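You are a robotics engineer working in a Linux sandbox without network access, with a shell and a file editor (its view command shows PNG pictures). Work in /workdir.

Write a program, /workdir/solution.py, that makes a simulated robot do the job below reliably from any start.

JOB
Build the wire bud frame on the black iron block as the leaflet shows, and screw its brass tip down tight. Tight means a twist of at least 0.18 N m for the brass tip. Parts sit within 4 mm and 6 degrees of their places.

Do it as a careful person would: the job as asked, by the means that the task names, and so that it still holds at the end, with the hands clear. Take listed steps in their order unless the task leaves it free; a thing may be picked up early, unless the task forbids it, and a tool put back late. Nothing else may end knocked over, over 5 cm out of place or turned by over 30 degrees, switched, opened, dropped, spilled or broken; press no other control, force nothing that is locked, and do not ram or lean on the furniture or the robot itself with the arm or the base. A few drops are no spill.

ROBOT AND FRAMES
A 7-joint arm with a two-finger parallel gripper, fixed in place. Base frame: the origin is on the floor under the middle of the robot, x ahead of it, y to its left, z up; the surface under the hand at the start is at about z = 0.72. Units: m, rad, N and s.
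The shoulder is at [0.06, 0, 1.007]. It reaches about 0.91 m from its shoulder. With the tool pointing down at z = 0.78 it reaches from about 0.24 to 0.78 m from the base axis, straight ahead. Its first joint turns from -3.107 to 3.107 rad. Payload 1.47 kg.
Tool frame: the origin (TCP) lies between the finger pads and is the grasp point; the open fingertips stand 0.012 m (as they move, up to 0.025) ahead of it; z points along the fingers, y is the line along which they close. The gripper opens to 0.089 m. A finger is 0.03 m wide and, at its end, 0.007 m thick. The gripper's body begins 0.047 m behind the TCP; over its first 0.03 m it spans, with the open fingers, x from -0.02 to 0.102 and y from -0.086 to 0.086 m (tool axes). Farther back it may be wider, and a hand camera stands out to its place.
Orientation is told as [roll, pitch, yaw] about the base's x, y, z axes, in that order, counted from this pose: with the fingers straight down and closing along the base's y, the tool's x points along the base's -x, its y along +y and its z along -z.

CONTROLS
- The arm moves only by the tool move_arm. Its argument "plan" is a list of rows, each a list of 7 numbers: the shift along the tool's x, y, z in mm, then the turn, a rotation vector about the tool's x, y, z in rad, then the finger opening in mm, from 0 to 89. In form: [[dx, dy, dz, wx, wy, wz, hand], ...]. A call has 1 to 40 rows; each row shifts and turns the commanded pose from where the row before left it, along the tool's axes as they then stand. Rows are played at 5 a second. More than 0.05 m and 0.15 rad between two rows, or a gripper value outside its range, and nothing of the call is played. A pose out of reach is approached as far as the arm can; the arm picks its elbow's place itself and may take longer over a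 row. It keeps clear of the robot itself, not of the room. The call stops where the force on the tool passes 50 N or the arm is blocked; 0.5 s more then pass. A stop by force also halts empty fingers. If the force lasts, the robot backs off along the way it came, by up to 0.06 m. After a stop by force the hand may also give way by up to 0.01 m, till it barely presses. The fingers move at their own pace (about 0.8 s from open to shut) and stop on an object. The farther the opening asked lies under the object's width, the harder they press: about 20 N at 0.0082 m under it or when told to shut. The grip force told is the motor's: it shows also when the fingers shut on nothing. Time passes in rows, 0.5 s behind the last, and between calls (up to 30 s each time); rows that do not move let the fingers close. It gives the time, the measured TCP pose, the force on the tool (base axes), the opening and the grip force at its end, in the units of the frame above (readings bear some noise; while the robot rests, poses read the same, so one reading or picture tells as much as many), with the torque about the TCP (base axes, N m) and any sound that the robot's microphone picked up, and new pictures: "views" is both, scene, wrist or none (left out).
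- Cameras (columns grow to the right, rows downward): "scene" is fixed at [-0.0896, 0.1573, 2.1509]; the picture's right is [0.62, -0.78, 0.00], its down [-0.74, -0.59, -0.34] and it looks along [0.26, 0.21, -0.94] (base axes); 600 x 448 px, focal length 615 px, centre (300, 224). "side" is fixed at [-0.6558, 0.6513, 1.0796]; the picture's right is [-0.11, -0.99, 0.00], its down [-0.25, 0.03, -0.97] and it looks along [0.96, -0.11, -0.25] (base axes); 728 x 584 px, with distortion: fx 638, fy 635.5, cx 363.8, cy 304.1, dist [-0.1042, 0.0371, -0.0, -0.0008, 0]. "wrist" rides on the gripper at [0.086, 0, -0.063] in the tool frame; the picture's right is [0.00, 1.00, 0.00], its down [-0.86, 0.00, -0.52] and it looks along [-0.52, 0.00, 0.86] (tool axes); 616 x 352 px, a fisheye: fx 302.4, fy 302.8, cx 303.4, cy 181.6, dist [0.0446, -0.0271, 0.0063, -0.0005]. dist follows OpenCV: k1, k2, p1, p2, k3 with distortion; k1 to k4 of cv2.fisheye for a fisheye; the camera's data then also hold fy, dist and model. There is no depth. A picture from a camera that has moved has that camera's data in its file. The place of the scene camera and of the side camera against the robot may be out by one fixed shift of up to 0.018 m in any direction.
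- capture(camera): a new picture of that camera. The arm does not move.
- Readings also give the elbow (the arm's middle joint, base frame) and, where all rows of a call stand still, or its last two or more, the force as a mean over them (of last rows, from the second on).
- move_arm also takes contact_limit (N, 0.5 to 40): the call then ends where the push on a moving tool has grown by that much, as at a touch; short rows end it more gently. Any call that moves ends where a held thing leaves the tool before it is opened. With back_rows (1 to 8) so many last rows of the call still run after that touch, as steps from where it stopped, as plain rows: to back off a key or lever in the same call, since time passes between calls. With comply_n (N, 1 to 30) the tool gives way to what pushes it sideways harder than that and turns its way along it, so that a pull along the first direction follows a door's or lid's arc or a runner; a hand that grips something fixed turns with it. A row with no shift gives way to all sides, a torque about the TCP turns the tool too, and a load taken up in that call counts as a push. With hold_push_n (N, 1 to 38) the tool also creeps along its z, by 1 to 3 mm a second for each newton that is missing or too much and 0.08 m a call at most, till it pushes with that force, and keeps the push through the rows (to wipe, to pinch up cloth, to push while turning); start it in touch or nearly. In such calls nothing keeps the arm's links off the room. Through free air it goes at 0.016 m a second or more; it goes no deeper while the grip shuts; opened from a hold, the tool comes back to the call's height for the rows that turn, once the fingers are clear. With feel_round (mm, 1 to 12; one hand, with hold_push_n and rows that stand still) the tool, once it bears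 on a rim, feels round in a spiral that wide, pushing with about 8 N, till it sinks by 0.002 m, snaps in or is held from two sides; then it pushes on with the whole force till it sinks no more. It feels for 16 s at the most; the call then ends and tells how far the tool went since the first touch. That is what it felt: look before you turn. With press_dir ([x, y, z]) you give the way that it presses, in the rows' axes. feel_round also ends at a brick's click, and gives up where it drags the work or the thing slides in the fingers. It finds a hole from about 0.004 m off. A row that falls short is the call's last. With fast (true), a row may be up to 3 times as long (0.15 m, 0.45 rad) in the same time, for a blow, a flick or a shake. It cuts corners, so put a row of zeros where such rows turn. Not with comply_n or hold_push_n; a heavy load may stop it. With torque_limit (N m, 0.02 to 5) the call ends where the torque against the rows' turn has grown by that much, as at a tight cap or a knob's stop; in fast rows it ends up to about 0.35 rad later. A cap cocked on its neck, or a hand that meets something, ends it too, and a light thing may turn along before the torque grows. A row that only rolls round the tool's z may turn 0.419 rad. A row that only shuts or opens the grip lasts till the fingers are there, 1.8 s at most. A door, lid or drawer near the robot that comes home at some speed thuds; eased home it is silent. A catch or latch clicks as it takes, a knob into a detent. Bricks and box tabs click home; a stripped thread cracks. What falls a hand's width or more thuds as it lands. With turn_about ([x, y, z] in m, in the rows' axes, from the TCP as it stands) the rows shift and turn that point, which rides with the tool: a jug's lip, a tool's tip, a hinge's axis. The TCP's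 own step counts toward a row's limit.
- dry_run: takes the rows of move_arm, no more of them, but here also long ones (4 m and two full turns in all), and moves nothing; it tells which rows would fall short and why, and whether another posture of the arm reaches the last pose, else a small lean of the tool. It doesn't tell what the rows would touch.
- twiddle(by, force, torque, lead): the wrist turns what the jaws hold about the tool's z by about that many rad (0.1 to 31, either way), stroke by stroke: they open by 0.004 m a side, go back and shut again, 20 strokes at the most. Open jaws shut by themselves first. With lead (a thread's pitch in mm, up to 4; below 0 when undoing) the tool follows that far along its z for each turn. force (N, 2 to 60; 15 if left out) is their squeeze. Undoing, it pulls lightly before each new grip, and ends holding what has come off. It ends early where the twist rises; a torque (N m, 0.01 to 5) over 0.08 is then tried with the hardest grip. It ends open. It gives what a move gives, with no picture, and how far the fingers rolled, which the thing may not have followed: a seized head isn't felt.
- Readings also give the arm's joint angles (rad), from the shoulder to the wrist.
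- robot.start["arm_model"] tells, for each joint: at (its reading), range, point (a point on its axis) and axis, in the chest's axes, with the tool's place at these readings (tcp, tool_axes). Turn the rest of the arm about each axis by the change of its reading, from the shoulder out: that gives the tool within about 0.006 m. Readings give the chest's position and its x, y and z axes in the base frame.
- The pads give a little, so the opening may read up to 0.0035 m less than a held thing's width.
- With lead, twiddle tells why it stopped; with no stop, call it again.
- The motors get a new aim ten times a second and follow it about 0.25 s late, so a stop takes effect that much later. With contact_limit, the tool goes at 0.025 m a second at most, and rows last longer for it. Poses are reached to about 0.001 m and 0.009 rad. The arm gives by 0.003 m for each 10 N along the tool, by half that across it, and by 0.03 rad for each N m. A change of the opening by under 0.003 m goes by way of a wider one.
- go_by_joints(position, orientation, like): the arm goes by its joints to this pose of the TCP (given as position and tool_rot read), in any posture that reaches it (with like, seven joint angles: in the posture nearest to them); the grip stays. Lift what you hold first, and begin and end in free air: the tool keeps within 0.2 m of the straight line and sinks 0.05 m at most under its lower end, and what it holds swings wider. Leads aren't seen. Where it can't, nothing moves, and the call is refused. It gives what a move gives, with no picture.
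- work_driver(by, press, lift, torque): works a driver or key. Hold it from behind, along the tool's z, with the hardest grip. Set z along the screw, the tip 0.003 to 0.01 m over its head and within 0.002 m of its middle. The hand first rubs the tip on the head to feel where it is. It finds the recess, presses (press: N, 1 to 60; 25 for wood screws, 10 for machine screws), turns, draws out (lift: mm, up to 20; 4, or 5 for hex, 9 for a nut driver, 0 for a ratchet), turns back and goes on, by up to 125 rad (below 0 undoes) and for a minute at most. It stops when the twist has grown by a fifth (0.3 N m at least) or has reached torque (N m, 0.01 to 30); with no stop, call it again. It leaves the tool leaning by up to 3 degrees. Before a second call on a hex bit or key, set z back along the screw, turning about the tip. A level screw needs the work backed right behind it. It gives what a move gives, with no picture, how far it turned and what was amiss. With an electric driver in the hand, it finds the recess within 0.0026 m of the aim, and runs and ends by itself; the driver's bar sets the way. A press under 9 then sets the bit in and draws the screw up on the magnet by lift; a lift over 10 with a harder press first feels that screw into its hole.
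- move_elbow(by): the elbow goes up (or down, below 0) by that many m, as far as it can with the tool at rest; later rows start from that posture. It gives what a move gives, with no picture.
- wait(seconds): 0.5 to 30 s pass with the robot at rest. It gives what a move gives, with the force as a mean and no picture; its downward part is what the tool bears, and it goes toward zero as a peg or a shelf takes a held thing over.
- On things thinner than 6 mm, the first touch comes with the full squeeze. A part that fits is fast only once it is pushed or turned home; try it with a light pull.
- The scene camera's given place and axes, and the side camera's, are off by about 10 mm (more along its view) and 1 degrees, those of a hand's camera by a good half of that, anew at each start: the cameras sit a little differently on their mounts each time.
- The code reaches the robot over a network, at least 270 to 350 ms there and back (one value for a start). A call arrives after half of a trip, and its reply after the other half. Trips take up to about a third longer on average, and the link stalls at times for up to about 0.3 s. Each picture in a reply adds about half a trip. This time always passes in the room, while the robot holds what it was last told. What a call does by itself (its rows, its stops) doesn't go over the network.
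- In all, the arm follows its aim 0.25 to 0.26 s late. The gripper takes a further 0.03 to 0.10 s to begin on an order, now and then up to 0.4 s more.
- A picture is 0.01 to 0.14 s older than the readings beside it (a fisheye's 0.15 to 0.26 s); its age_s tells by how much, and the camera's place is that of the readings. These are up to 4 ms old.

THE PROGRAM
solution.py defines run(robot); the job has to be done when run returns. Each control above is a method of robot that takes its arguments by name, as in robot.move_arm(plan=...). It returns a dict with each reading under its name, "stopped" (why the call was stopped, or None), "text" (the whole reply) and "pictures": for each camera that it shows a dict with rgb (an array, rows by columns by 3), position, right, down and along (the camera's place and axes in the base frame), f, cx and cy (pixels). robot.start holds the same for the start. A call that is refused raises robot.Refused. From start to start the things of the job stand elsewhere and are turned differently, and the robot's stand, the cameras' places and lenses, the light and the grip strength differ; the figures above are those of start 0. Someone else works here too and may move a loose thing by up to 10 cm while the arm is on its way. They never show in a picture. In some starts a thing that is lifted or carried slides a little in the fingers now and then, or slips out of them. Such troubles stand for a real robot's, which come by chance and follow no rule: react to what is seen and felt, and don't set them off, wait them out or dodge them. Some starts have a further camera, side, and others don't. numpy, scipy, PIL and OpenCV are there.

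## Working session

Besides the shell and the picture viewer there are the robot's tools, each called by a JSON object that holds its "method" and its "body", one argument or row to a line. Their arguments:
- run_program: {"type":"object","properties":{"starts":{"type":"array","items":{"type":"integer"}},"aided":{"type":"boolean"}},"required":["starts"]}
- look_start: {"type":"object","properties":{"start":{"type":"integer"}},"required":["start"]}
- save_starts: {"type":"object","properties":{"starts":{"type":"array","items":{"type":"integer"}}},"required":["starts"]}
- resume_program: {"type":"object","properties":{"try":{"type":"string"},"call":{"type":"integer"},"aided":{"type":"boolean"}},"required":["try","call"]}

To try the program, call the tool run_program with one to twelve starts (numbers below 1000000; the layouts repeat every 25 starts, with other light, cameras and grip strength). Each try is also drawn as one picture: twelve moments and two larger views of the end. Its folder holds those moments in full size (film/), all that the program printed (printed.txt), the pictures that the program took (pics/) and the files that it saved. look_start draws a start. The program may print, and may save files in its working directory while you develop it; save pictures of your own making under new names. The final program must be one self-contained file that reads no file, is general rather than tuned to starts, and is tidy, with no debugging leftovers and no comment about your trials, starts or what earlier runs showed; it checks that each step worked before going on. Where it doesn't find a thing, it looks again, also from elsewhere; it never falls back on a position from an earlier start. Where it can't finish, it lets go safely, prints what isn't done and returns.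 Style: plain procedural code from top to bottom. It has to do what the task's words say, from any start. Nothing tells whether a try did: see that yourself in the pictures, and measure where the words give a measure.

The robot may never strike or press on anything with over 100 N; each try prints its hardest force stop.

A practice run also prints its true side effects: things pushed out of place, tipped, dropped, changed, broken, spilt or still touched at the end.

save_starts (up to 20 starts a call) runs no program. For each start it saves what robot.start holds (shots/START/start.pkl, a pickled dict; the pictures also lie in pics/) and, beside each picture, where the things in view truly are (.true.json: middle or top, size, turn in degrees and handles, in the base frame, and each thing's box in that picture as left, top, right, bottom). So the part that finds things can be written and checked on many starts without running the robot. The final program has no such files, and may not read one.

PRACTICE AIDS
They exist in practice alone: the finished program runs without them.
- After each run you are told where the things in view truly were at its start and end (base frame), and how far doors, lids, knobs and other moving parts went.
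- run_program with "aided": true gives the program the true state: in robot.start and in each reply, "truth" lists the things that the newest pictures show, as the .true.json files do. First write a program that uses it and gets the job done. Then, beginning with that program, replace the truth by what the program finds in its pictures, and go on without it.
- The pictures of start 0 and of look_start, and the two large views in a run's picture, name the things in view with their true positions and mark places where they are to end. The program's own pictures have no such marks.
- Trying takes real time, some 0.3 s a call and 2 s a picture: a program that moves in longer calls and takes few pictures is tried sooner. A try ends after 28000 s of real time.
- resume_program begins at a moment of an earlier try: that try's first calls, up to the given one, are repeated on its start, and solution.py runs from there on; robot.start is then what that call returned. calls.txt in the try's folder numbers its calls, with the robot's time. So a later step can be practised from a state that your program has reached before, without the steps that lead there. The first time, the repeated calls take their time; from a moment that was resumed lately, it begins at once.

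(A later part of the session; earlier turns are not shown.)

```bash
cd /workdir && ls && wc -l src/*.py && cat mk.sh nt.sh && cat src/a_head.py src/b_move.py
```

```text
__pycache__
dev
he4.npy
mk.sh
nt.sh
pics
runs
shots
solution.py
src
src_v1
start0
tab.py
v
  187 src/a_head.py
  230 src/b_move.py
   70 src/c_cam.py
   77 src/d_block.py
   89 src/e_board.py
   27 src/f_prong.py
  239 src/g_parts.py
   96 src/h_survey.py
  138 src/i_room.py
  295 src/j_grip.py
  156 src/k_steps.py
  163 src/l_ribs.py
    4 src/m_fallen.py
   26 src/z_run.py
 1797 total
#!/bin/bash
cd /workdir; cat src/[a-y]_*.py "$@" dev/dbg.py > solution.py; python3 -m py_compile solution.py
#!/bin/bash
cat /workdir/runs/$1/notes.txt | sed 's/array//g; s/  */ /g; s/stopped in row [0-9]*: the force on the tool changed.*got/TOUCH/; s/ None / /' | cut -c1-${2:-220}
"""Builds the wire bud frame on the iron block: ribs, band, hoops, crown cup and brass tip.

Lengths are in metres and angles in radians; finger openings are in millimetres.
"""
from types import SimpleNamespace

import cv2
import numpy as np
from scipy import ndimage
from scipy.optimize import least_squares
from scipy.spatial import cKDTree
from scipy.spatial.transform import Rotation

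UP = np.array([0.0, 0.0, 1.0])
MM = 0.001

# The robot.
TOOL_DOWN = np.diag([-1.0, 1.0, -1.0])
SHOULDER = np.array([0.06, 0.0, 1.007])
CAMERA_AT = np.array([0.0862, 0.0, -0.0628])
CAMERA_AXES = np.array([[0.0, -0.856, -0.517], [1.0, 0.0, 0.0], [0.0, -0.517, 0.856]])
FOREARM_RADIUS = 0.055

# The room that each box of the hand should have, from the fingertips to the wrist, and the cost of a collision.
HAND_ROOM = np.array([4, 5, 8, 10, 14, 14, 16, 20]) * MM
BLOCKED = 100.0

# The block, with heights counted from its top. Its rod ends in the threaded stud.
BLOCK_RADIUS, BLOCK_HEIGHT, ROD_HEIGHT = 0.070, 0.030, 0.227
SLOT_MIDDLE, SLOT_DEPTH = 0.043, 0.024

# The two parts boards, left (1) and right (-1): half sizes and places, away from the robot and toward the block.
BOARD_HEIGHT = 0.009
BOARD_HALF = np.array([0.100, 0.190])
HOLDERS = [(-0.020, 0.158), (-0.020, 0.116), (-0.020, 0.074), (-0.020, 0.032)]
HOLDER_HALF, HOLDER_HEIGHT, RAIL_HEIGHT = (0.026, 0.012), 0.027, 0.020
RAILS = {1: [((-0.020, -0.090), (0.005, 0.052)), ((0.020, -0.090), (0.005, 0.052))],
         -1: [((0.0, -0.030), (0.086, 0.005)), ((0.0, -0.110), (0.086, 0.005))]}
FREE_SPOTS = [(1, 0.055, 0.100), (1, 0.055, 0.020), (1, -0.065, 0.090), (-1, 0.055, 0.100), (-1, 0.055, 0.030),
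              (-1, -0.065, 0.090), (-1, 0.0, -0.070)]

# The leaflet leans behind the block: half its width, its depth, its height and its slope.
LEAFLET_HALF, LEAFLET_DEPTH, LEAFLET_HEIGHT, LEAFLET_SLOPE = 0.210, 0.193, 0.265, 2.0

# A rib's wires in millimetres, outward and upward from the middle of its foot's lower edge.
RIB_WIRES = [
    [(15, 24), (18.5, 33), (28.5, 48), (37, 63), (41.5, 76), (42, 94), (38.5, 112), (32, 128), (23, 144), (11.5, 158),
     (-1.5, 174), (-10.5, 186), (-19, 198), (-25.5, 212), (-26.5, 233)],
    [(-15, 24), (-12, 37), (-5, 48.5), (4, 63), (12.5, 78), (14.5, 94), (13, 110), (9, 125), (3.5, 139), (-9, 166),
     (-19, 186), (-25, 200), (-27, 214)],
    [(18, 33), (-5, 48.5), (37, 63), (12.5, 78), (42, 94), (13, 110), (32, 128), (3.5, 139), (12, 157), (-9, 166)],
    [(42, 74.5), (55, 74.5)], [(26, 140.5), (38, 140.5)], [(-10, 186), (3, 186)]]
RIB_FOOT = np.array([-0.013, 0.0, -0.110])
RIB_GRIP, RIB_PRONG, RIB_HEIGHT = (0.009, 0.169), (0.054, 0.075), 0.234

# Where a fallen rib can be taken by its edges: outward, upward, the slant of the edges and the width there.
RIB_EDGE_GRIPS = [(7, 40, 0.52, 32.5), (14, 52, 0.52, 32.0), (26.8, 100, -0.05, 32.0), (24.5, 114, -0.2, 29.6),
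                  (2, 162, -0.5, 20.0)]

# The parts. Heights count from a part's middle, and seat is that middle's height over the block's top.
# The pads bear on a part between the heights of side, where it is width millimetres thick, and end at reach.
RIB = SimpleNamespace(name="rib", radius=0.117, match=0.45, width=3.0, wire=0.0026)
BAND = SimpleNamespace(name="woven band", radius=0.0905, half=0.0115, seat=0.0635, side=(0.002, 0.010), reach=-0.004,
                       match=0.5, width=4.0, wire=0.0032, wires=(-0.010, 0.010), home=(1, 0.0, -0.090))
LARGE_HOOP = SimpleNamespace(name="large hoop", radius=0.0725, half=0.0035, seat=0.121, side=(0.0, 0.0), reach=-0.008,
                             match=0.6, width=6.5, wire=0.005, wires=(0.0,), home=(-1, 0.0, -0.070))
SMALL_HOOP = SimpleNamespace(name="small hoop", radius=0.036, half=0.0035, seat=0.166, side=(0.0, 0.0), reach=-0.010,
                             match=0.6, width=77.0, wire=0.005, wires=(0.0,), home=(1, 0.0, -0.090))
CUP = SimpleNamespace(name="crown cup", radius=0.025, half=0.011, seat=0.205, side=(-0.006, 0.004), reach=-0.008,
                      match=0.62, width=50.0, profile=np.array([(-11, 25), (4, 25), (11, 21)]) * MM)
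TIP = SimpleNamespace(name="brass tip", radius=0.013, half=0.018, seat=0.234, side=(-0.014, -0.005), reach=-0.015,
                      match=0.5, width=26.0, profile=np.array([(-18, 13), (-4.5, 13), (0, 11.2), (8, 5.8), (18, 1.3)]) * MM)
RINGS = (BAND, LARGE_HOOP, SMALL_HOOP)
PARTS = (*RINGS, CUP, TIP)

THREAD_PITCH, TWIST = 1.25, 0.27

# Places to look at when a part is sought: from the block, away from the robot and to the left, and the camera's side.
TABLE_SWEEP = [(0.05, -0.3, 0.0), (-0.1, -0.25, 0.0), (-0.03, -0.5, -1.0), (-0.1, -0.05, 2.3), (0.12, -0.15, -1.5),
               (0.0, 0.3, 0.0), (-0.1, 0.15, -2.3), (0.12, 0.15, 1.5), (-0.03, 0.5, 1.0), (0.0, -0.35, 2.0)]

# Offsets in millimetres at which a rib's foot is tried on its slot: along and across it.
SLOT_PROBES = ([(0, 0), (0, 0), (-2.5, 0), (2.5, 0), (-5, 0), (5, 0), (0, 1.5), (0, -1.5), (-7.5, 0), (7.5, 0)]
               + [(along, across) for along in (-2.5, 2.5, -5, 5) for across in (1.5, -1.5)]
               + [(-10, 0), (10, 0), (-12.5, 0), (12.5, 0), (0, 3), (0, -3)])
WIDE_PROBES = sorted(((along, across) for along in np.arange(-4, 5, 2) for across in np.arange(-6, 7, 1.2)),
                     key=lambda probe: np.hypot(1.5 * probe[0], probe[1]))

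# Offsets in millimetres at which a part is tried on the stud: along and across the fingers' closing line.
STUD_PROBES = [(0, 0), (0, 1.4), (0, -1.4), (1.2, 0), (-1.2, 0), (0, 0), (0, 2.8), (0, -2.8),
               (1.2, 1.4), (-1.2, 1.4), (1.2, -1.4), (-1.2, -1.4), (0, 0), (0, 4.2), (0, -4.2), (0, 0)]

S = SimpleNamespace()


class Unfinished(Exception):
    """A step that cannot be completed."""


# ---------------------------------------------------------------- geometry

def turn(vector):
    return Rotation.from_rotvec(vector).as_matrix()


def turn_of(matrix):
    return Rotation.from_matrix(matrix).as_rotvec()


def wrap(angle, period=2 * np.pi):
    return (angle + period / 2) % period - period / 2


def heading(angle):
    """Level unit vectors for one angle or an array of angles."""
    return np.stack([np.cos(angle), np.sin(angle), np.zeros_like(angle)], -1)


def angle_of(vector):
    return float(np.arctan2(vector[1], vector[0]))


def bearing(point):
    """Direction of a point as seen from the shoulder."""
    return angle_of(point - SHOULDER)


def unit(vector):
    return vector / (np.linalg.norm(vector, axis=-1, keepdims=True) + 1e-12)


def angle_between(one, other):
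    return float(np.arccos(np.clip(one @ other, -1, 1)))


def level(vector):
    return np.array([vector[0], vector[1], 0.0])


def at_height(point, z):
    return np.array([point[0], point[1], z])


def upright(yaw):
    """Tool axes with the fingers straight down and the camera on the side that yaw points to."""
    return turn(UP * (yaw + np.pi)) @ TOOL_DOWN


def placed(places, axes, points):
    """Where points that ride with a body come to lie in each of its poses."""
    return places[..., None, :] + points @ np.swapaxes(axes, -1, -2)


def axes_about(axis):
    """Axes whose third is the given one, and whose first is level."""
    first = unit(np.cross(UP, axis)) if abs(axis[2]) < 0.99999 else heading(0.0)
    return np.stack([first, np.cross(axis, first), axis], 1)


def along_wires(wires, step):
    """Evenly spread points on some polylines, and the direction of the line at each."""
    points, directions = [], []
    for wire in wires:
        for start, end in zip(wire, wire[1:]):
            count = max(1, round(np.linalg.norm(end - start) / step))
            points += [start + (end - start) * (k + 0.5) / count for k in range(count)]
            directions += [unit(end - start)] * count
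    return np.array(points), np.array(directions)


def swung(pose, pivot, rotation):
    """A pose turned about a pivot by a rotation vector."""
    return pivot + turn(rotation) @ (pose[0] - pivot), turn(rotation) @ pose[1]


def circle(radius, height, count):
    return radius * heading(np.linspace(0, 2 * np.pi, count + 1)) + height * UP


def shape_parts():
    """Gives each part its points in its own axes; those of wire parts come with the wire's direction."""
    wires = [np.insert(np.array(wire) * MM, 1, 0.0, axis=1) + RIB_FOOT for wire in RIB_WIRES]
    RIB.points, RIB.directions = along_wires(wires, 0.007)
    for ring in RINGS:
        ring.points, ring.directions = along_wires([circle(ring.radius, height, 72) for height in ring.wires], 1.0)
    for solid in (CUP, TIP):
        solid.points = np.vstack([circle(radius, height, 16) for height, radius in solid.profile])

# ---------------------------------------------------------------- moving

def reading():
    """The measured place and axes of the tool."""
    axes = Rotation.from_euler("xyz", S.reply["tool_rot"]).as_matrix() @ TOOL_DOWN
    return np.array(S.reply["position"], float), axes


def stretch(place, axes):
    """Distance from the shoulder to the wrist; the arm is straight at 0.649."""
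    arm = place - SHOULDER
    axial = (arm * axes[..., 2]).sum(-1)
    return np.hypot(np.linalg.norm(np.cross(arm, axes[..., 2]), axis=-1) - 0.076, axial - 0.247)


def leaned(place, axes, angle):
    """The axes turned, by one angle or several, so that the fingers point away from the robot."""
    return turn(np.multiply.outer(angle, heading(bearing(place) - np.pi / 2))) @ axes


def holding(point, place, axes, limit=0.632):
    """The tool pose that puts a point of the tool at a place, leaning no more than the reach asks."""
    leaning = leaned(place, axes, np.arange(0.0, 1.3, 0.01))
    places = place - leaning @ point
    least = np.maximum(stretch(places, leaning), limit).argmin()
    return places[least], leaning[least]


def within_reach(place, axes, limit=0.632):
    return holding(np.zeros(3), place, axes, limit)


def lean_and_roll(place, axes):
    """Splits tool axes into a lean from the vertical and the wrist's roll from its middle."""
    pivot = np.cross(-UP, axes[:, 2])
    lean = pivot / max(np.linalg.norm(pivot), 1e-9) * np.arccos(np.clip(-axes[2, 2], -1, 1))
    return lean, wrap(angle_of(turn(-lean) @ axes[:, 0]) - bearing(place))


def line(start, end, step=0.045, swing=0.14):
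    """Poses along a straight line, turning the shortest way."""
    rotation = turn_of(start[1].T @ end[1])
    count = max(1, int(np.ceil(max(np.linalg.norm(end[0] - start[0]) / step, np.linalg.norm(rotation) / swing))))
    return [(start[0] + (end[0] - start[0]) * k / count, start[1] @ turn(rotation * k / count))
            for k in range(1, count + 1)]


def arc(start, end):
    """Poses along a curve round the robot that keeps the wrist's roll within its range."""
    def numbers(pose):
        lean, roll = lean_and_roll(*pose)
        return np.r_[np.linalg.norm(level(pose[0] - SHOULDER)), bearing(pose[0]), pose[0][2], roll, lean]

    def pose_of(x):
        place = at_height(SHOULDER + x[0] * heading(x[1]), x[2])
        return within_reach(place, turn(x[4:]) @ upright(x[1] + x[3]), limit)

    limit = max(0.63, stretch(*start), stretch(*end)) + 0.002
    first, last = numbers(start), numbers(end)
    way = np.hypot(max(first[0], last[0]) * (last[1] - first[1]), np.linalg.norm((last - first)[[0, 2]]))
    swing = np.hypot(last[1] + last[3] - first[1] - first[3], np.linalg.norm(last[4:] - first[4:]))
    count = max(1, int(np.ceil(max(way / 0.044, swing / 0.135))))
    poses = [start]
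    for k in range(1, count + 1):
        poses += line(poses[-1], end if k == count else pose_of(first + (last - first) * k / count), 0.049, 0.148)
    return poses[1:]


def play(poses, still=0, views="none", **options):
    """Sends the tool through the poses and keeps track of its commanded pose. True if nothing stopped it."""
    poses = [step for pair in zip([S.pose, *poses], poses) for step in line(*pair, 0.0495, 0.149)]
    poses += [poses[-1] if poses else S.pose] * still
    while poses:
        batch, poses = poses[:40], poses[40:]
        trail = [S.pose] + batch
        plan = [[*(a[1].T @ (b[0] - a[0]) / MM), *turn_of(a[1].T @ b[1]), S.opening] for a, b in zip(trail, batch)]
        S.reply = S.robot.move_arm(plan=np.array(plan, float).tolist(), views="none" if poses else views, **options)
        S.pose = batch[-1]
        place, axes = reading()
        if S.reply["stopped"]:
            steps = [pose for a, b in zip(trail, batch) for pose in line(a, b, 0.3 * MM, 0.003)]
            S.pose = min(steps, key=lambda pose: np.linalg.norm(pose[0] - place)
                         + 0.1 * np.linalg.norm(turn_of(pose[1].T @ axes)))
        fell_short = "out of reach" in S.reply["text"]
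        if fell_short or "now the measured one" in S.reply["text"] or np.linalg.norm(S.pose[0] - place) > 0.008:
            S.pose = (place, axes)
        if fell_short or S.reply["stopped"]:
            return False
    if still >= 2:
        S.pose = (reading()[0], S.pose[1])
    return True


def move(place, axes=None, step=0.045, **options):
    """A straight move of the tool."""
    return play(line(S.pose, (place, S.pose[1] if axes is None else axes), step), **options)


def fingers(opening, still=2, **options):
    S.opening = opening
    play([], still, **options)


def joint_frames(angles):
    """Tool pose, joint points and joint axes of the arm at these joint angles."""
    model = S.robot.start["arm_model"]
    chest = np.array(S.robot.start["chest position"])
    rotation, shift, points, axes = np.eye(3), np.zeros(3), [], []
    for axis, point, angle, rest in zip(model["axis"], model["point"], angles, model["at"]):
        axis, point = unit(np.array(axis)), chest + point
        points.append(rotation @ point + shift)
        axes.append(rotation @ axis)
        step = turn(axis * (angle - rest))
        shift, rotation = shift + rotation @ (point - step @ point), rotation @ step
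    tool = rotation @ (chest + model["tcp"]) + shift, rotation @ np.array(model["tool_axes"]).T
    return tool, np.array(points), np.array(axes)


def plain_posture(place, axes):
    """Joint angles for a pose with the elbow up."""
    angles = np.array([bearing(place), 0, 0, 1.8, 0, 1.2, -lean_and_roll(place, axes)[1]])
    for _ in range(40):
        tool, points, joints = joint_frames(angles)
        jacobian = np.vstack([np.cross(joints, tool[0] - points).T, 0.3 * joints.T])
        jacobian[:, 2] = 0
        miss = np.r_[place - tool[0], 0.3 * turn_of(axes @ tool[1].T)]
        change = jacobian.T @ np.linalg.solve(jacobian @ jacobian.T + 1e-4 * np.eye(6), miss)
        angles += change / max(1.0, np.abs(change).max() / 0.3)
    return angles


def go_by_joints(place, axes):
    """Goes to a pose high over the table and takes up the plain posture there."""
    angles = Rotation.from_matrix(axes @ TOOL_DOWN).as_euler("xyz")
    try:
        S.reply = S.robot.go_by_joints(position=place.tolist(), orientation=angles.tolist(),
                                       like=plain_posture(place, axes).tolist())
    except S.robot.Refused:
        return play(arc(S.pose, (place, axes)))
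    S.pose = reading() if S.reply["stopped"] else (place, axes)
    return not S.reply["stopped"]


def elbow_up():
    """Brings the elbow back over the arm's line, so that the forearm stays high."""
    if abs(S.reply["joint angles"][2]) > 0.35:
        S.reply = S.robot.move_elbow(by=0.3)


def viewpoint(target, distance, yaw, slant=0.3, floor=0.0):
    """A tool pose that shows the target from that distance, with the camera on the yaw side.

    slant is the angle between the line of sight and the fingers; floor is the lowest height of the tool.
    """
    for angle in np.arange(0.0, 1.3, 0.03):
        axes = leaned(target, upright(yaw), angle)
        sight = axes @ np.array([-np.sin(slant), 0, np.cos(slant)])
        place = target - sight * distance - axes @ CAMERA_AT
        place = place - sight * max(0.0, floor - place[2]) / max(-sight[2], 0.3)
        if stretch(place, axes) < 0.625:
            break
    return place, axes


def look_from(pose):
    """Goes there, comes to rest and takes a picture with the hand's camera."""
    play(arc(S.pose, pose), still=3, views="wrist")
    return wrist_picture()


def carry(point, places, axes, start=None, limit=0.632):
    """Poses that take a point of the tool along straight lines through the places."""
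    poses = [start or S.pose]
    for place in places:
        here = poses[-1][0] + poses[-1][1] @ point
        for waypoint, _ in line((here, axes), (place, axes), 0.04):
            poses += line(poses[-1], holding(point, waypoint, axes, limit), 0.049)
    return poses[1:]


def where(point):
    """Measured place of a point that rides with the tool."""
    place, axes = reading()
    return place + axes @ point


def in_tool(place):
    """A place in the tool's measured axes."""
    origin, axes = reading()
    return axes.T @ (place - origin)


def aim(point, target, loose=None):
    """Brings a point of the tool over the target, as finely as the arm's millimetre steps allow.

    A miss in the direction loose counts for less.
    """
    weights = np.eye(3) if loose is None else np.eye(3) - 0.6 * np.outer(loose, loose)
    steps = patch(np.zeros(3), 0.0, span(MM, MM), span(MM, MM)).reshape(-1, 3)
    for _ in range(4):
        miss = level(target - where(point))
        options = np.round(miss / MM) * MM + steps
        costs = np.linalg.norm((miss - options) @ weights, axis=1)
        if np.linalg.norm(miss @ weights) < max(0.5 * MM, costs.min() + 0.15 * MM):
            break
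        if not move(S.pose[0] + options[costs.argmin()], still=1):
            break


def clear_height():
    """A height of the tool at which the fingers pass over everything."""
    return max([S.block[2] + 0.268] + [centre[2] + 0.06 for centre, _ in S.poses.values()])


def rise():
    """Straight up to the clear height."""
    if S.pose[0][2] < clear_height():
        play(carry(np.zeros(3), [at_height(S.pose[0], clear_height())], S.pose[1], limit=0.64))


def gap():
    """The measured opening of the fingers in millimetres."""
    return S.reply["finger_gap"] / MM



def touch_down(distance, force=2.0):
    """Lowers the tool slowly until it meets something. True if it did."""
    return not move(S.pose[0] - distance * UP, step=MM, contact_limit=force)
```

```bash
cd /workdir && cat src/c_cam.py src/g_parts.py src/h_survey.py
```

```text
# ---------------------------------------------------------------- pictures

def wrist_picture():
    """The newest picture of the hand's camera, tied to the tool's measured place, with the fingers blanked out."""
    place, axes = reading()
    picture = dict(S.reply["pictures"]["wrist"], tool=place)
    smooth = cv2.GaussianBlur(picture["rgb"].astype(np.float32), (0, 0), 0.7)
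    red, green, blue, _ = shares(smooth)
    picture["tone"] = np.sqrt(smooth + 10)
    picture["brass"] = ramp(blue / red, 0.55, 0.35) * ramp(green / red, 1.75, 1.35)
    for box in box_points(hand_boxes(np.array([gap()])))[0, :4]:
        for finger in (box[box[:, 1] > 0], box[box[:, 1] < 0]):
            if len(finger):
                outline = cv2.convexHull(project(picture, placed(place, axes, finger)).round().astype(np.int32))
                cv2.fillConvexPoly(picture["tone"], outline, (np.nan,) * 3)
    return picture


def camera(picture, mount=None):
    """Place and axes of the hand's camera, with the error of its mount taken out."""
    mount = S.mount if mount is None else mount
    axes = Rotation.from_matrix(np.stack([picture["right"], picture["down"], picture["along"]], 1)).as_matrix()
    return picture["tool"] + axes @ (CAMERA_AT @ CAMERA_AXES + mount[:3]), axes @ turn(mount[3:])


def project(picture, points, mount=None):
    """Pixels (column, row) at which the fisheye shows these points."""
    place, axes = camera(picture, mount)
    local = (points - place) @ axes
    radius = np.hypot(local[..., 0], local[..., 1]) + 1e-12
    angle = np.arctan2(radius, local[..., 2])
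    bent = angle * (1 + np.polyval([*picture["dist"][::-1], 0], np.minimum(angle, 1.5) ** 2)) / radius
    return np.stack([picture["f"] * local[..., 0] * bent + picture["cx"],
                     picture["fy"] * local[..., 1] * bent + picture["cy"]], -1)


def look_up(picture, pixels, layer):
    """The picture's values at a two-dimensional array of pixels; NaN outside the picture."""
    return cv2.remap(np.asarray(picture[layer], np.float32), pixels.astype(np.float32), None, cv2.INTER_LINEAR,
                     borderMode=cv2.BORDER_CONSTANT, borderValue=(np.nan,) * 3)


def sample(picture, points, layer="rgb"):
    return look_up(picture, project(picture, points), layer)


def patch(centre, yaw, along, across):
    """A level grid of points, indexed by the offsets along yaw and to the left of it."""
    return centre + along[:, None, None] * heading(yaw) + across[None, :, None] * heading(yaw + np.pi / 2)


def span(half, step):
    count = int(round(half / step))
    return np.arange(-count, count + 1) * step


def shares(colours):
    """Red, green and blue as parts of their sum, and the brightness."""
    total = colours.sum(-1) + 3.0
    return (colours[..., 0] + 1) / total, (colours[..., 1] + 1) / total, (colours[..., 2] + 1) / total, total / 3


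def ramp(value, low, high):
    return np.nan_to_num(np.clip((value - low) / (high - low), 0, 1))


def correlate(image, kernel):
    return cv2.filter2D(image.astype(np.float32), -1, kernel.astype(np.float32), borderType=cv2.BORDER_CONSTANT)



# ---------------------------------------------------------------- seeing loose parts

def spokes(axes, count):
    """Unit vectors all round each of several axes."""
    first = unit(np.cross(axes, [0.59, 0.47, 0.66]))
    angles = np.arange(count)[:, None] * 2 * np.pi / count
    return first[:, None] * np.cos(angles) + np.cross(axes, first)[:, None] * np.sin(angles)


def circle_edges(picture, centres, axes, radius, count):
    """Points round several circles, and the directions that lead across each circle in the picture."""
    outward = spokes(axes, count)
    points = centres[:, None] + radius * outward
    return points, unit(np.cross(np.cross(axes[:, None], outward), points - camera(picture)[0]))


def silhouette(picture, centres, axes, profile):
    """Points on the outline of a round solid in several poses, with outward directions and weights."""
    outward = spokes(unit(centres - camera(picture)[0]), 20)
    along = (outward * axes[:, None]).sum(-1, keepdims=True)
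    across = outward - along * axes[:, None]
    extent = along * profile[:, 0] + np.linalg.norm(across, axis=-1, keepdims=True) * profile[:, 1]
    farthest = profile[extent.argmax(-1)]
    corners = centres[:, None] + farthest[..., :1] * axes[:, None] + farthest[..., 1:] * unit(across)
    sides = np.roll(corners, -1, 1) - corners
    normals = unit(outward + np.roll(outward, -1, 1))
    lengths = np.abs((sides * unit(np.roll(outward, -1, 1) - outward)).sum(-1))
    points = np.concatenate([corners + sides * share for share in (0.17, 0.5, 0.83)], 1)
    return points, np.tile(normals, (1, 3, 1)), np.tile(lengths / lengths.sum(1, keepdims=True), 3) / 3


def pixel_size(picture, centres):
    return np.linalg.norm(centres.mean(0) - camera(picture)[0]) / picture["f"]


def step_across(picture, points, across):
    """How clearly the colour changes across an outline, from 0 to 1 at each of its points."""
    change = sample(picture, points + across, "tone") - sample(picture, points - across, "tone")
    return np.nan_to_num(np.tanh(np.linalg.norm(change, axis=-1) / 2.0), nan=0.2)


def greyness(tone):
    return ramp(tone[..., 2] / (tone.max(-1) + 0.01), 0.72, 0.85)


def wire_strength(left, wire, right):
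    """How clearly a grey wire stands out from the colours on both sides of it, from 0 to 1; NaN where hidden."""
    contrast = np.minimum(np.linalg.norm(wire - left, axis=-1), np.linalg.norm(wire - right, axis=-1))
    return np.tanh(contrast / 2.5) * greyness(wire)


def wire_match(picture, part, centres, axes):
    """How well a rib or a ring in each of these poses follows wires in the picture."""
    points = placed(centres, axes, part.points)
    across = unit(np.cross(placed(0 * centres, axes, part.directions), points - camera(picture)[0]))
    pixels = project(picture, points)
    width = project(picture, points + part.wire * across) - pixels
    clear = 0.7 * width + 1.2 * unit(width)
    left, one, other, right = (look_up(picture, pixels + offset, "tone")
                               for offset in (-clear, -0.2 * width, 0.2 * width, clear))
    return np.nan_to_num(wire_strength(left, (one + other) / 2, right), nan=0.3).mean(1)


def cup_match(picture, centres, axes):
    """How well the cup in each of these poses explains the picture: its hole, its even top, its outline."""
    pixel = pixel_size(picture, centres)
    tops = centres + CUP.half * axes
    hole, rim = (circle_edges(picture, tops, axes, radius, 24) for radius in (0.0047, CUP.profile[-1, 1]))
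    outline, outward, weights = silhouette(picture, centres, axes, CUP.profile)
    face = np.nan_to_num(sample(picture, tops[:, None] + 0.013 * spokes(axes, 16), "tone"))
    even = ramp(face.std(1).max(-1), 1.6, 0.6) * greyness(face.mean(1))
    edges = (0.35 * step_across(picture, hole[0], hole[1] * 1.3 * pixel).mean(1)
             + 0.4 * step_across(picture, rim[0], rim[1] * 1.5 * pixel).mean(1)
             + 0.25 * (step_across(picture, outline, outward * 1.5 * pixel) * weights).sum(1))
    return edges * (0.3 + 0.7 * even)


def tip_match(picture, centres, axes):
    """How well the tip's outline in each of these poses parts brass from what is not brass."""
    pixel = pixel_size(picture, centres)
    outline, outward, weights = silhouette(picture, centres, axes, TIP.profile)
    inside, outside = (np.nan_to_num(sample(picture, outline + outward * way * (2 * pixel + 0.001), "brass"))
                       for way in (-1, 1))
    edge = step_across(picture, outline, outward * 1.3 * pixel)
    return ((inside - outside) * (0.3 + 0.7 * edge) * weights).sum(1)


def match(pictures, part, centres, axes):
    if part is CUP or part is TIP:
        solid_match = cup_match if part is CUP else tip_match
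        return np.mean([solid_match(picture, centres, axes[..., 2]) for picture in pictures], 0)
    return np.mean([wire_match(picture, part, centres, axes) for picture in pictures], 0)


def best_pose(rating, pose, shifts, tilts, frame, rounds):
    """Searches round a pose, so far along and about the axes of the frame, for the best rating and its pose."""
    random = np.random.default_rng(0)

    def poses(trials):
        steps = np.clip(trials, -3, 3) * np.r_[shifts, tilts]
        centres, axes = swung(pose, frame[0], steps[:, 3:] @ frame[1].T)
        return centres + steps[:, :3] @ frame[1].T, axes

    mean, scatter, best = np.zeros(6), np.eye(6), np.zeros((1, 6))
    for count in [600] + [160] * rounds:
        trials = np.vstack([best, random.multivariate_normal(mean, scatter, count)])
        leaders = trials[np.argsort(0.002 * (trials ** 2).sum(1) - rating(*poses(trials)))[:20]]
        weights = np.linspace(2, 0.1, 20) / 21
        scatter = 0.25 * scatter + 0.75 * np.cov(leaders.T, aweights=weights)
        mean, best = weights @ leaders, leaders[:1]
    centres, axes = poses(best)
    return float(rating(centres, axes)[0]), (centres[0], axes[0])


def fit_part(pictures, part, pose, shifts, tilts, frame=None, rounds=14):
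    """The match and the pose of the part that explain the pictures best; the frame is the part's own by default."""
    return best_pose(lambda *poses: match(pictures, part, *poses), pose, shifts, tilts, frame or pose, rounds)


def fit_resting(pictures, part, pose, shifts, tilts, rounds=14):
    """Like fit_part, for a part that is likely to touch the ground and cannot be in it."""
    def rating(centres, axes):
        points = placed(centres, axes, part.points[::2])
        over = (points[..., 2] - ground(points, -MM)).min(1) - getattr(part, "wire", 0.0) / 2
        return match(pictures, part, centres, axes) - 20 * (np.abs(over) - MM).clip(0, 0.005)

    return best_pose(rating, pose, shifts, tilts, pose, rounds)


def best_of(fits):
    return max(fits, key=lambda fit: fit[0], default=(0.0, None))


def likely_places(picture, part, centre, half):
    """The few places on the table near centre that look most like a round part."""
    step = 1.5 * MM
    points = patch(at_height(centre, table_height() + 0.024), 0.0, span(half, step), span(half, step))
    radius = np.hypot(*np.meshgrid(span(part.radius + 0.012, step), span(part.radius + 0.012, step)))

    def mean_within(image, inner, outer):
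        zone = (radius >= inner) & (radius < outer)
        return correlate(np.nan_to_num(image), zone / zone.sum())

    tone = np.nan_to_num(sample(picture, points, "tone"))
    if part is TIP:
        brass = sample(picture, points, "brass")
        score = mean_within(brass, 0, 0.011) - mean_within(brass, 0.020, 0.025)
    elif part is CUP:
        green = tone[..., 1]
        face = mean_within(green, 0.008, 0.016)
        uneven = np.sqrt(np.abs(mean_within(green ** 2, 0.008, 0.016) - face ** 2))
        hole = np.abs(face - mean_within(green, 0, 0.003))
        score = np.tanh(hole / 3) * ramp(uneven, 1.5, 0.2) * mean_within(greyness(tone), 0.008, 0.016) ** 2
    else:
        ridge = cv2.morphologyEx(tone[..., 2], cv2.MORPH_TOPHAT, np.ones((7, 7), np.uint8))
        score = mean_within(np.tanh(ridge / 2) * greyness(tone), part.radius - 0.003, part.radius + 0.003)
    score *= ground(points) < table_height() + HOLDER_HEIGHT + MM
    peaks = np.argwhere((score == ndimage.maximum_filter(score, 13)) & (score > 0.15))
    return [points[tuple(peak)] for peak in sorted(peaks, key=lambda peak: -score[tuple(peak)])[:3]]


def spot_round_part(pictures, part, centre, half):
    """The match and the pose of a ring, the cup or the tip, if it lies on the table near centre."""
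    places = []
    for place in (place for picture in pictures for place in likely_places(picture, part, centre, half)):
        if all(np.linalg.norm(place - other) > 0.008 for other in places):
            places.append(place)
    drop = 0.010 if part is CUP else 0.004
    _, pose = best_of(fit_part(pictures, part, (place - drop * UP, np.eye(3)), [0.004, 0.004, 0.005], [0.12, 0.12, 0],
                               rounds=6) for place in places)
    if pose is None:
        return 0.0, None
    guesses = [pose[1][:, 2], UP] + (list(unit(heading(np.arange(6) * np.pi / 3) + 0.2 * UP)) if part is TIP else [])
    tilt = 0.25 if part is TIP else 0.003 / part.radius
    return best_of(fit_part(pictures, part, (pose[0], axes_about(guess)), [0.003] * 3, [tilt, tilt, 0])
                   for guess in guesses)


def thin_wires(picture):
    """For each pixel, how clearly a thin wire runs through or beside it."""
    tone = picture["tone"]
    strengths = [wire_strength(np.roll(tone, step, (0, 1)), tone, np.roll(tone, (-step[0], -step[1]), (0, 1)))
                 for step in ((0, 3), (2, 2), (3, 0), (2, -2))]
    return cv2.GaussianBlur(cv2.dilate(np.nan_to_num(np.max(strengths, 0), nan=0.3), np.ones((3, 3))), (0, 0), 0.8)


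def spot_rib(pictures, centre, half):
    """The match and the pose of a rib that lies or leans anywhere near centre, other than the standing ones."""
    step, random = 3 * MM, np.random.default_rng(0)
    floor = patch(at_height(centre, table_height()), 0.0, span(half, step), span(half, step))
    heights = np.arange(0.0, 0.27, step)
    cells = floor[:, :, None] + heights[:, None] * UP
    views = [np.nan_to_num(sample(dict(picture, wires=thin_wires(picture)), cells.reshape(len(cells), -1, 3), "wires"),
                           nan=0.3) for picture in pictures]
    wires = np.prod(views, 0).reshape(cells.shape[:3]) ** (1 / len(views))
    wires *= (cells[..., 2] > ground(floor)[..., None] - step) & (ground(floor) < table_height() + 0.15)[..., None]
    strong = np.argwhere(wires > 0.35)
    known = cKDTree(obstacles(RIB)).query(cells[tuple(strong.T)], distance_upper_bound=0.008)[0] < np.inf
    wires[tuple(strong[known].T)] = 0.2
    near_wire = np.pad(ndimage.uniform_filter(ndimage.maximum_filter(wires, 3), 3), 1)

    def rating(centres, axes, every=2):
        index = ((placed(centres, axes, RIB.points[::every]) - cells[0, 0, 0]) / step + 1.5).astype(int)
        return near_wire[tuple(np.moveaxis(np.clip(index, 0, np.array(near_wire.shape) - 1), -1, 0))].mean(1)

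    peaks = np.argwhere((wires == ndimage.maximum_filter(wires, 3)) & (wires > 0.4))
    ends = cells[tuple(peaks[np.argsort(-wires[tuple(peaks.T)])[:1200]].T)]
    gaps = np.linalg.norm(ends[:, None] - ends, axis=-1)
    pairs = np.argwhere((gaps > 0.09) & (gaps < 0.17))
    if len(pairs) == 0:
        return 0.0, None
    shares_along = np.linspace(0.1, 0.9, 9)[:, None, None]
    lines = ends[pairs[:, 0]] * shares_along + ends[pairs[:, 1]] * (1 - shares_along)
    joined = ndimage.maximum_filter(wires, 5)[tuple(np.moveaxis(((lines - cells[0, 0, 0]) / step).round().astype(int), -1, 0))]
    pairs = pairs[np.argsort(-joined.mean(0))[:20000]]
    first, second = ends[pairs[random.integers(len(pairs), size=150000)].T]
    own_gaps = np.linalg.norm(RIB.points[:, None] - RIB.points, axis=-1) * (RIB.points[:, None, 2] < RIB.points[:, 2])
    order = np.argsort(own_gaps, None)
    chosen = np.searchsorted(own_gaps.ravel()[order], np.linalg.norm(second - first, axis=1) + random.normal(0, MM, len(first)))
    low, high = (RIB.points[index] for index in np.unravel_index(order[chosen], own_gaps.shape))

    def frames(along, aside):
        aside = unit(np.cross(along, aside))
        return np.stack([unit(along), aside, np.cross(unit(along), aside)], -1)

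    axes = frames(second - first, random.normal(size=first.shape)) @ frames(high - low, np.eye(3)[1]).swapaxes(1, 2)
    centres = first - (axes @ low[..., None])[..., 0]
    guesses = []
    for index in np.argsort(-rating(centres, axes, 4))[:2000]:
        if len(guesses) < 24 and all(np.linalg.norm(centres[index] - other[0]) + 0.02 * np.linalg.norm(axes[index] - other[1])
                                     > 0.025 for other in guesses):
            guesses.append((centres[index], axes[index]))
    rough = [best_pose(rating, pose, [0.004] * 3, [0.05, 0.05, 0.2], pose, 6)[1] for pose in guesses]
    fits = sorted((fit_part(pictures, RIB, pose, [0.0015] * 3, [0.02, 0.02, 0.1], rounds=3) for pose in rough),
                  key=lambda fit: -fit[0])
    note('ribfits', len(peaks), len(pairs), np.array([fit[0] for fit in fits[:8]]))
    return best_of(fit_part(pictures, RIB, pose, [0.002] * 3, [0.02, 0.02, 0.1]) for _, pose in fits[:3])

# ---------------------------------------------------------------- finding the work

def find_block():
    """Looks along the table until the block shows."""
    start = bearing(S.pose[0])
    for attempt, way in enumerate((0.6 * start, 0.0, 0.6, -0.6, 1.2, -1.2, 0.3, -0.3, 0.9, -0.9)):
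        target = at_height(SHOULDER + 0.56 * heading(way), 0.75)
        pose = viewpoint(target, 0.44, way, 0.5, 1.08)
        if attempt == 0:
            go_by_joints(*pose)
        picture = look_from(pose)
        score, block, yaw = spot_block(picture, target, 0.45)
        if score > 0.1:
            picture = look_from(viewpoint(block, 0.42, bearing(block), 0.35, 1.05))
            score, S.block, S.yaw = spot_block(picture, block, 0.15)
            if score > 0.15:
                return picture
    raise Unfinished("the iron block was not found")


def block_views(twist):
    """Poses all round the block, two of them leaning, from which the camera's mount can be told."""
    way = bearing(S.block)
    poses = []
    for yaw, slant, lean in ((2.3, 0.3, 0), (1.1, 0.55, 0.4), (0, 0.1, 0), (-1.1, 0.55, -0.4), (-2.3, 0.3, 0)):
        place, axes = viewpoint(S.block, 0.36 + 0.1 * abs(lean), way + yaw + twist, slant, 1.02)
        swing = turn(heading(way) * lean)
        poses.append((S.block + swing @ (place - S.block), swing @ axes))
    return poses


def find_board(picture, side):
    """Finds one parts board roughly and takes a picture from above it."""
    score, centre, yaw = spot_board(picture, side)
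    if score < 0.3:
        centre, yaw = S.block + side * 0.28 * heading(bearing(S.block) + np.pi / 2), bearing(S.block)
    for distance in (0.38, 0.44, 0.40):
        picture = look_from(viewpoint(centre, distance, yaw, 0.3, 1.02))
        score, found, turned = spot_board(picture, side)
        if score > 0.5 and np.linalg.norm(found - centre) < 0.04:
            return picture, found, turned
        if score > 0.2:
            centre, yaw = found, turned
    raise Unfinished("a parts board was not found")


def survey():
    """Finds the block and the two boards, and how the hand's camera sits on its mount."""
    move(at_height(S.pose[0], max(S.pose[0][2], 1.13)))
    pictures = [find_block()]
    boards = {1: find_board(pictures[0], 1)}
    pictures += [look_from(pose) for pose in block_views(0.0)]
    boards[-1] = find_board(pictures[0], -1)
    pictures += [boards[1][0], boards[-1][0]]
    for twist in (0.4, -0.4, None):
        count, scatter = fit_mount(pictures)
        note('mount', count, scatter, S.mount * 1000, S.block * 1000, np.degrees(S.yaw))
        if count >= 30 and scatter < 0.4:
            break
        if twist is None:
            raise Unfinished("the block's slots could not be measured")
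        pictures = [look_from(pose) for pose in block_views(twist)]
    S.boards = {}
    for side, (picture, centre, yaw) in boards.items():
        centre, yaw, agreeing = fit_board([picture], at_height(centre, table_height() + BOARD_HEIGHT), yaw)
        note('board', side, centre * 1000, np.degrees(yaw), agreeing)
        if agreeing < 60:
            raise Unfinished("a parts board could not be measured")
        S.boards[side] = (centre, yaw)
    score, S.leaflet = spot_leaflet(pictures)
    note('leaflet', score, S.leaflet[0] * 1000, np.degrees(S.leaflet[1]))
    if score < 0.3:
        S.leaflet = (on_table(0.115, 0.05), table_yaw())


def lay_out():
    """Notes the slots, the holders with their ribs, and the rings on their rails."""
    ways = sorted(S.yaw + np.arange(8) * np.pi / 4, key=lambda way: wrap(way - bearing(S.block)))
    S.slots = [SimpleNamespace(foot=S.block + SLOT_MIDDLE * heading(way) - SLOT_DEPTH * UP, yaw=way, depth=SLOT_DEPTH,
                               filled=False) for pair in zip(ways[4:], ways[3::-1]) for way in pair]
    S.holders = [SimpleNamespace(foot=on_board(side, *holder), yaw=S.boards[side][1], filled=True,
                                 depth=HOLDER_HEIGHT - BOARD_HEIGHT) for holder in HOLDERS for side in (1, -1)]
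    S.poses = {ring.name: at_home(ring) for ring in RINGS}


def at_home(ring):
    height = BOARD_HEIGHT if ring is BAND else RAIL_HEIGHT
    return at_height(on_board(*ring.home), table_height() + height + ring.half), np.eye(3)


def on_board(side, outward, inward):
    """The point of a board that lies so far from its middle, away from the robot and toward the block."""
    centre, yaw = S.boards[side]
    return centre + outward * heading(yaw) - side * inward * heading(yaw + np.pi / 2)
```

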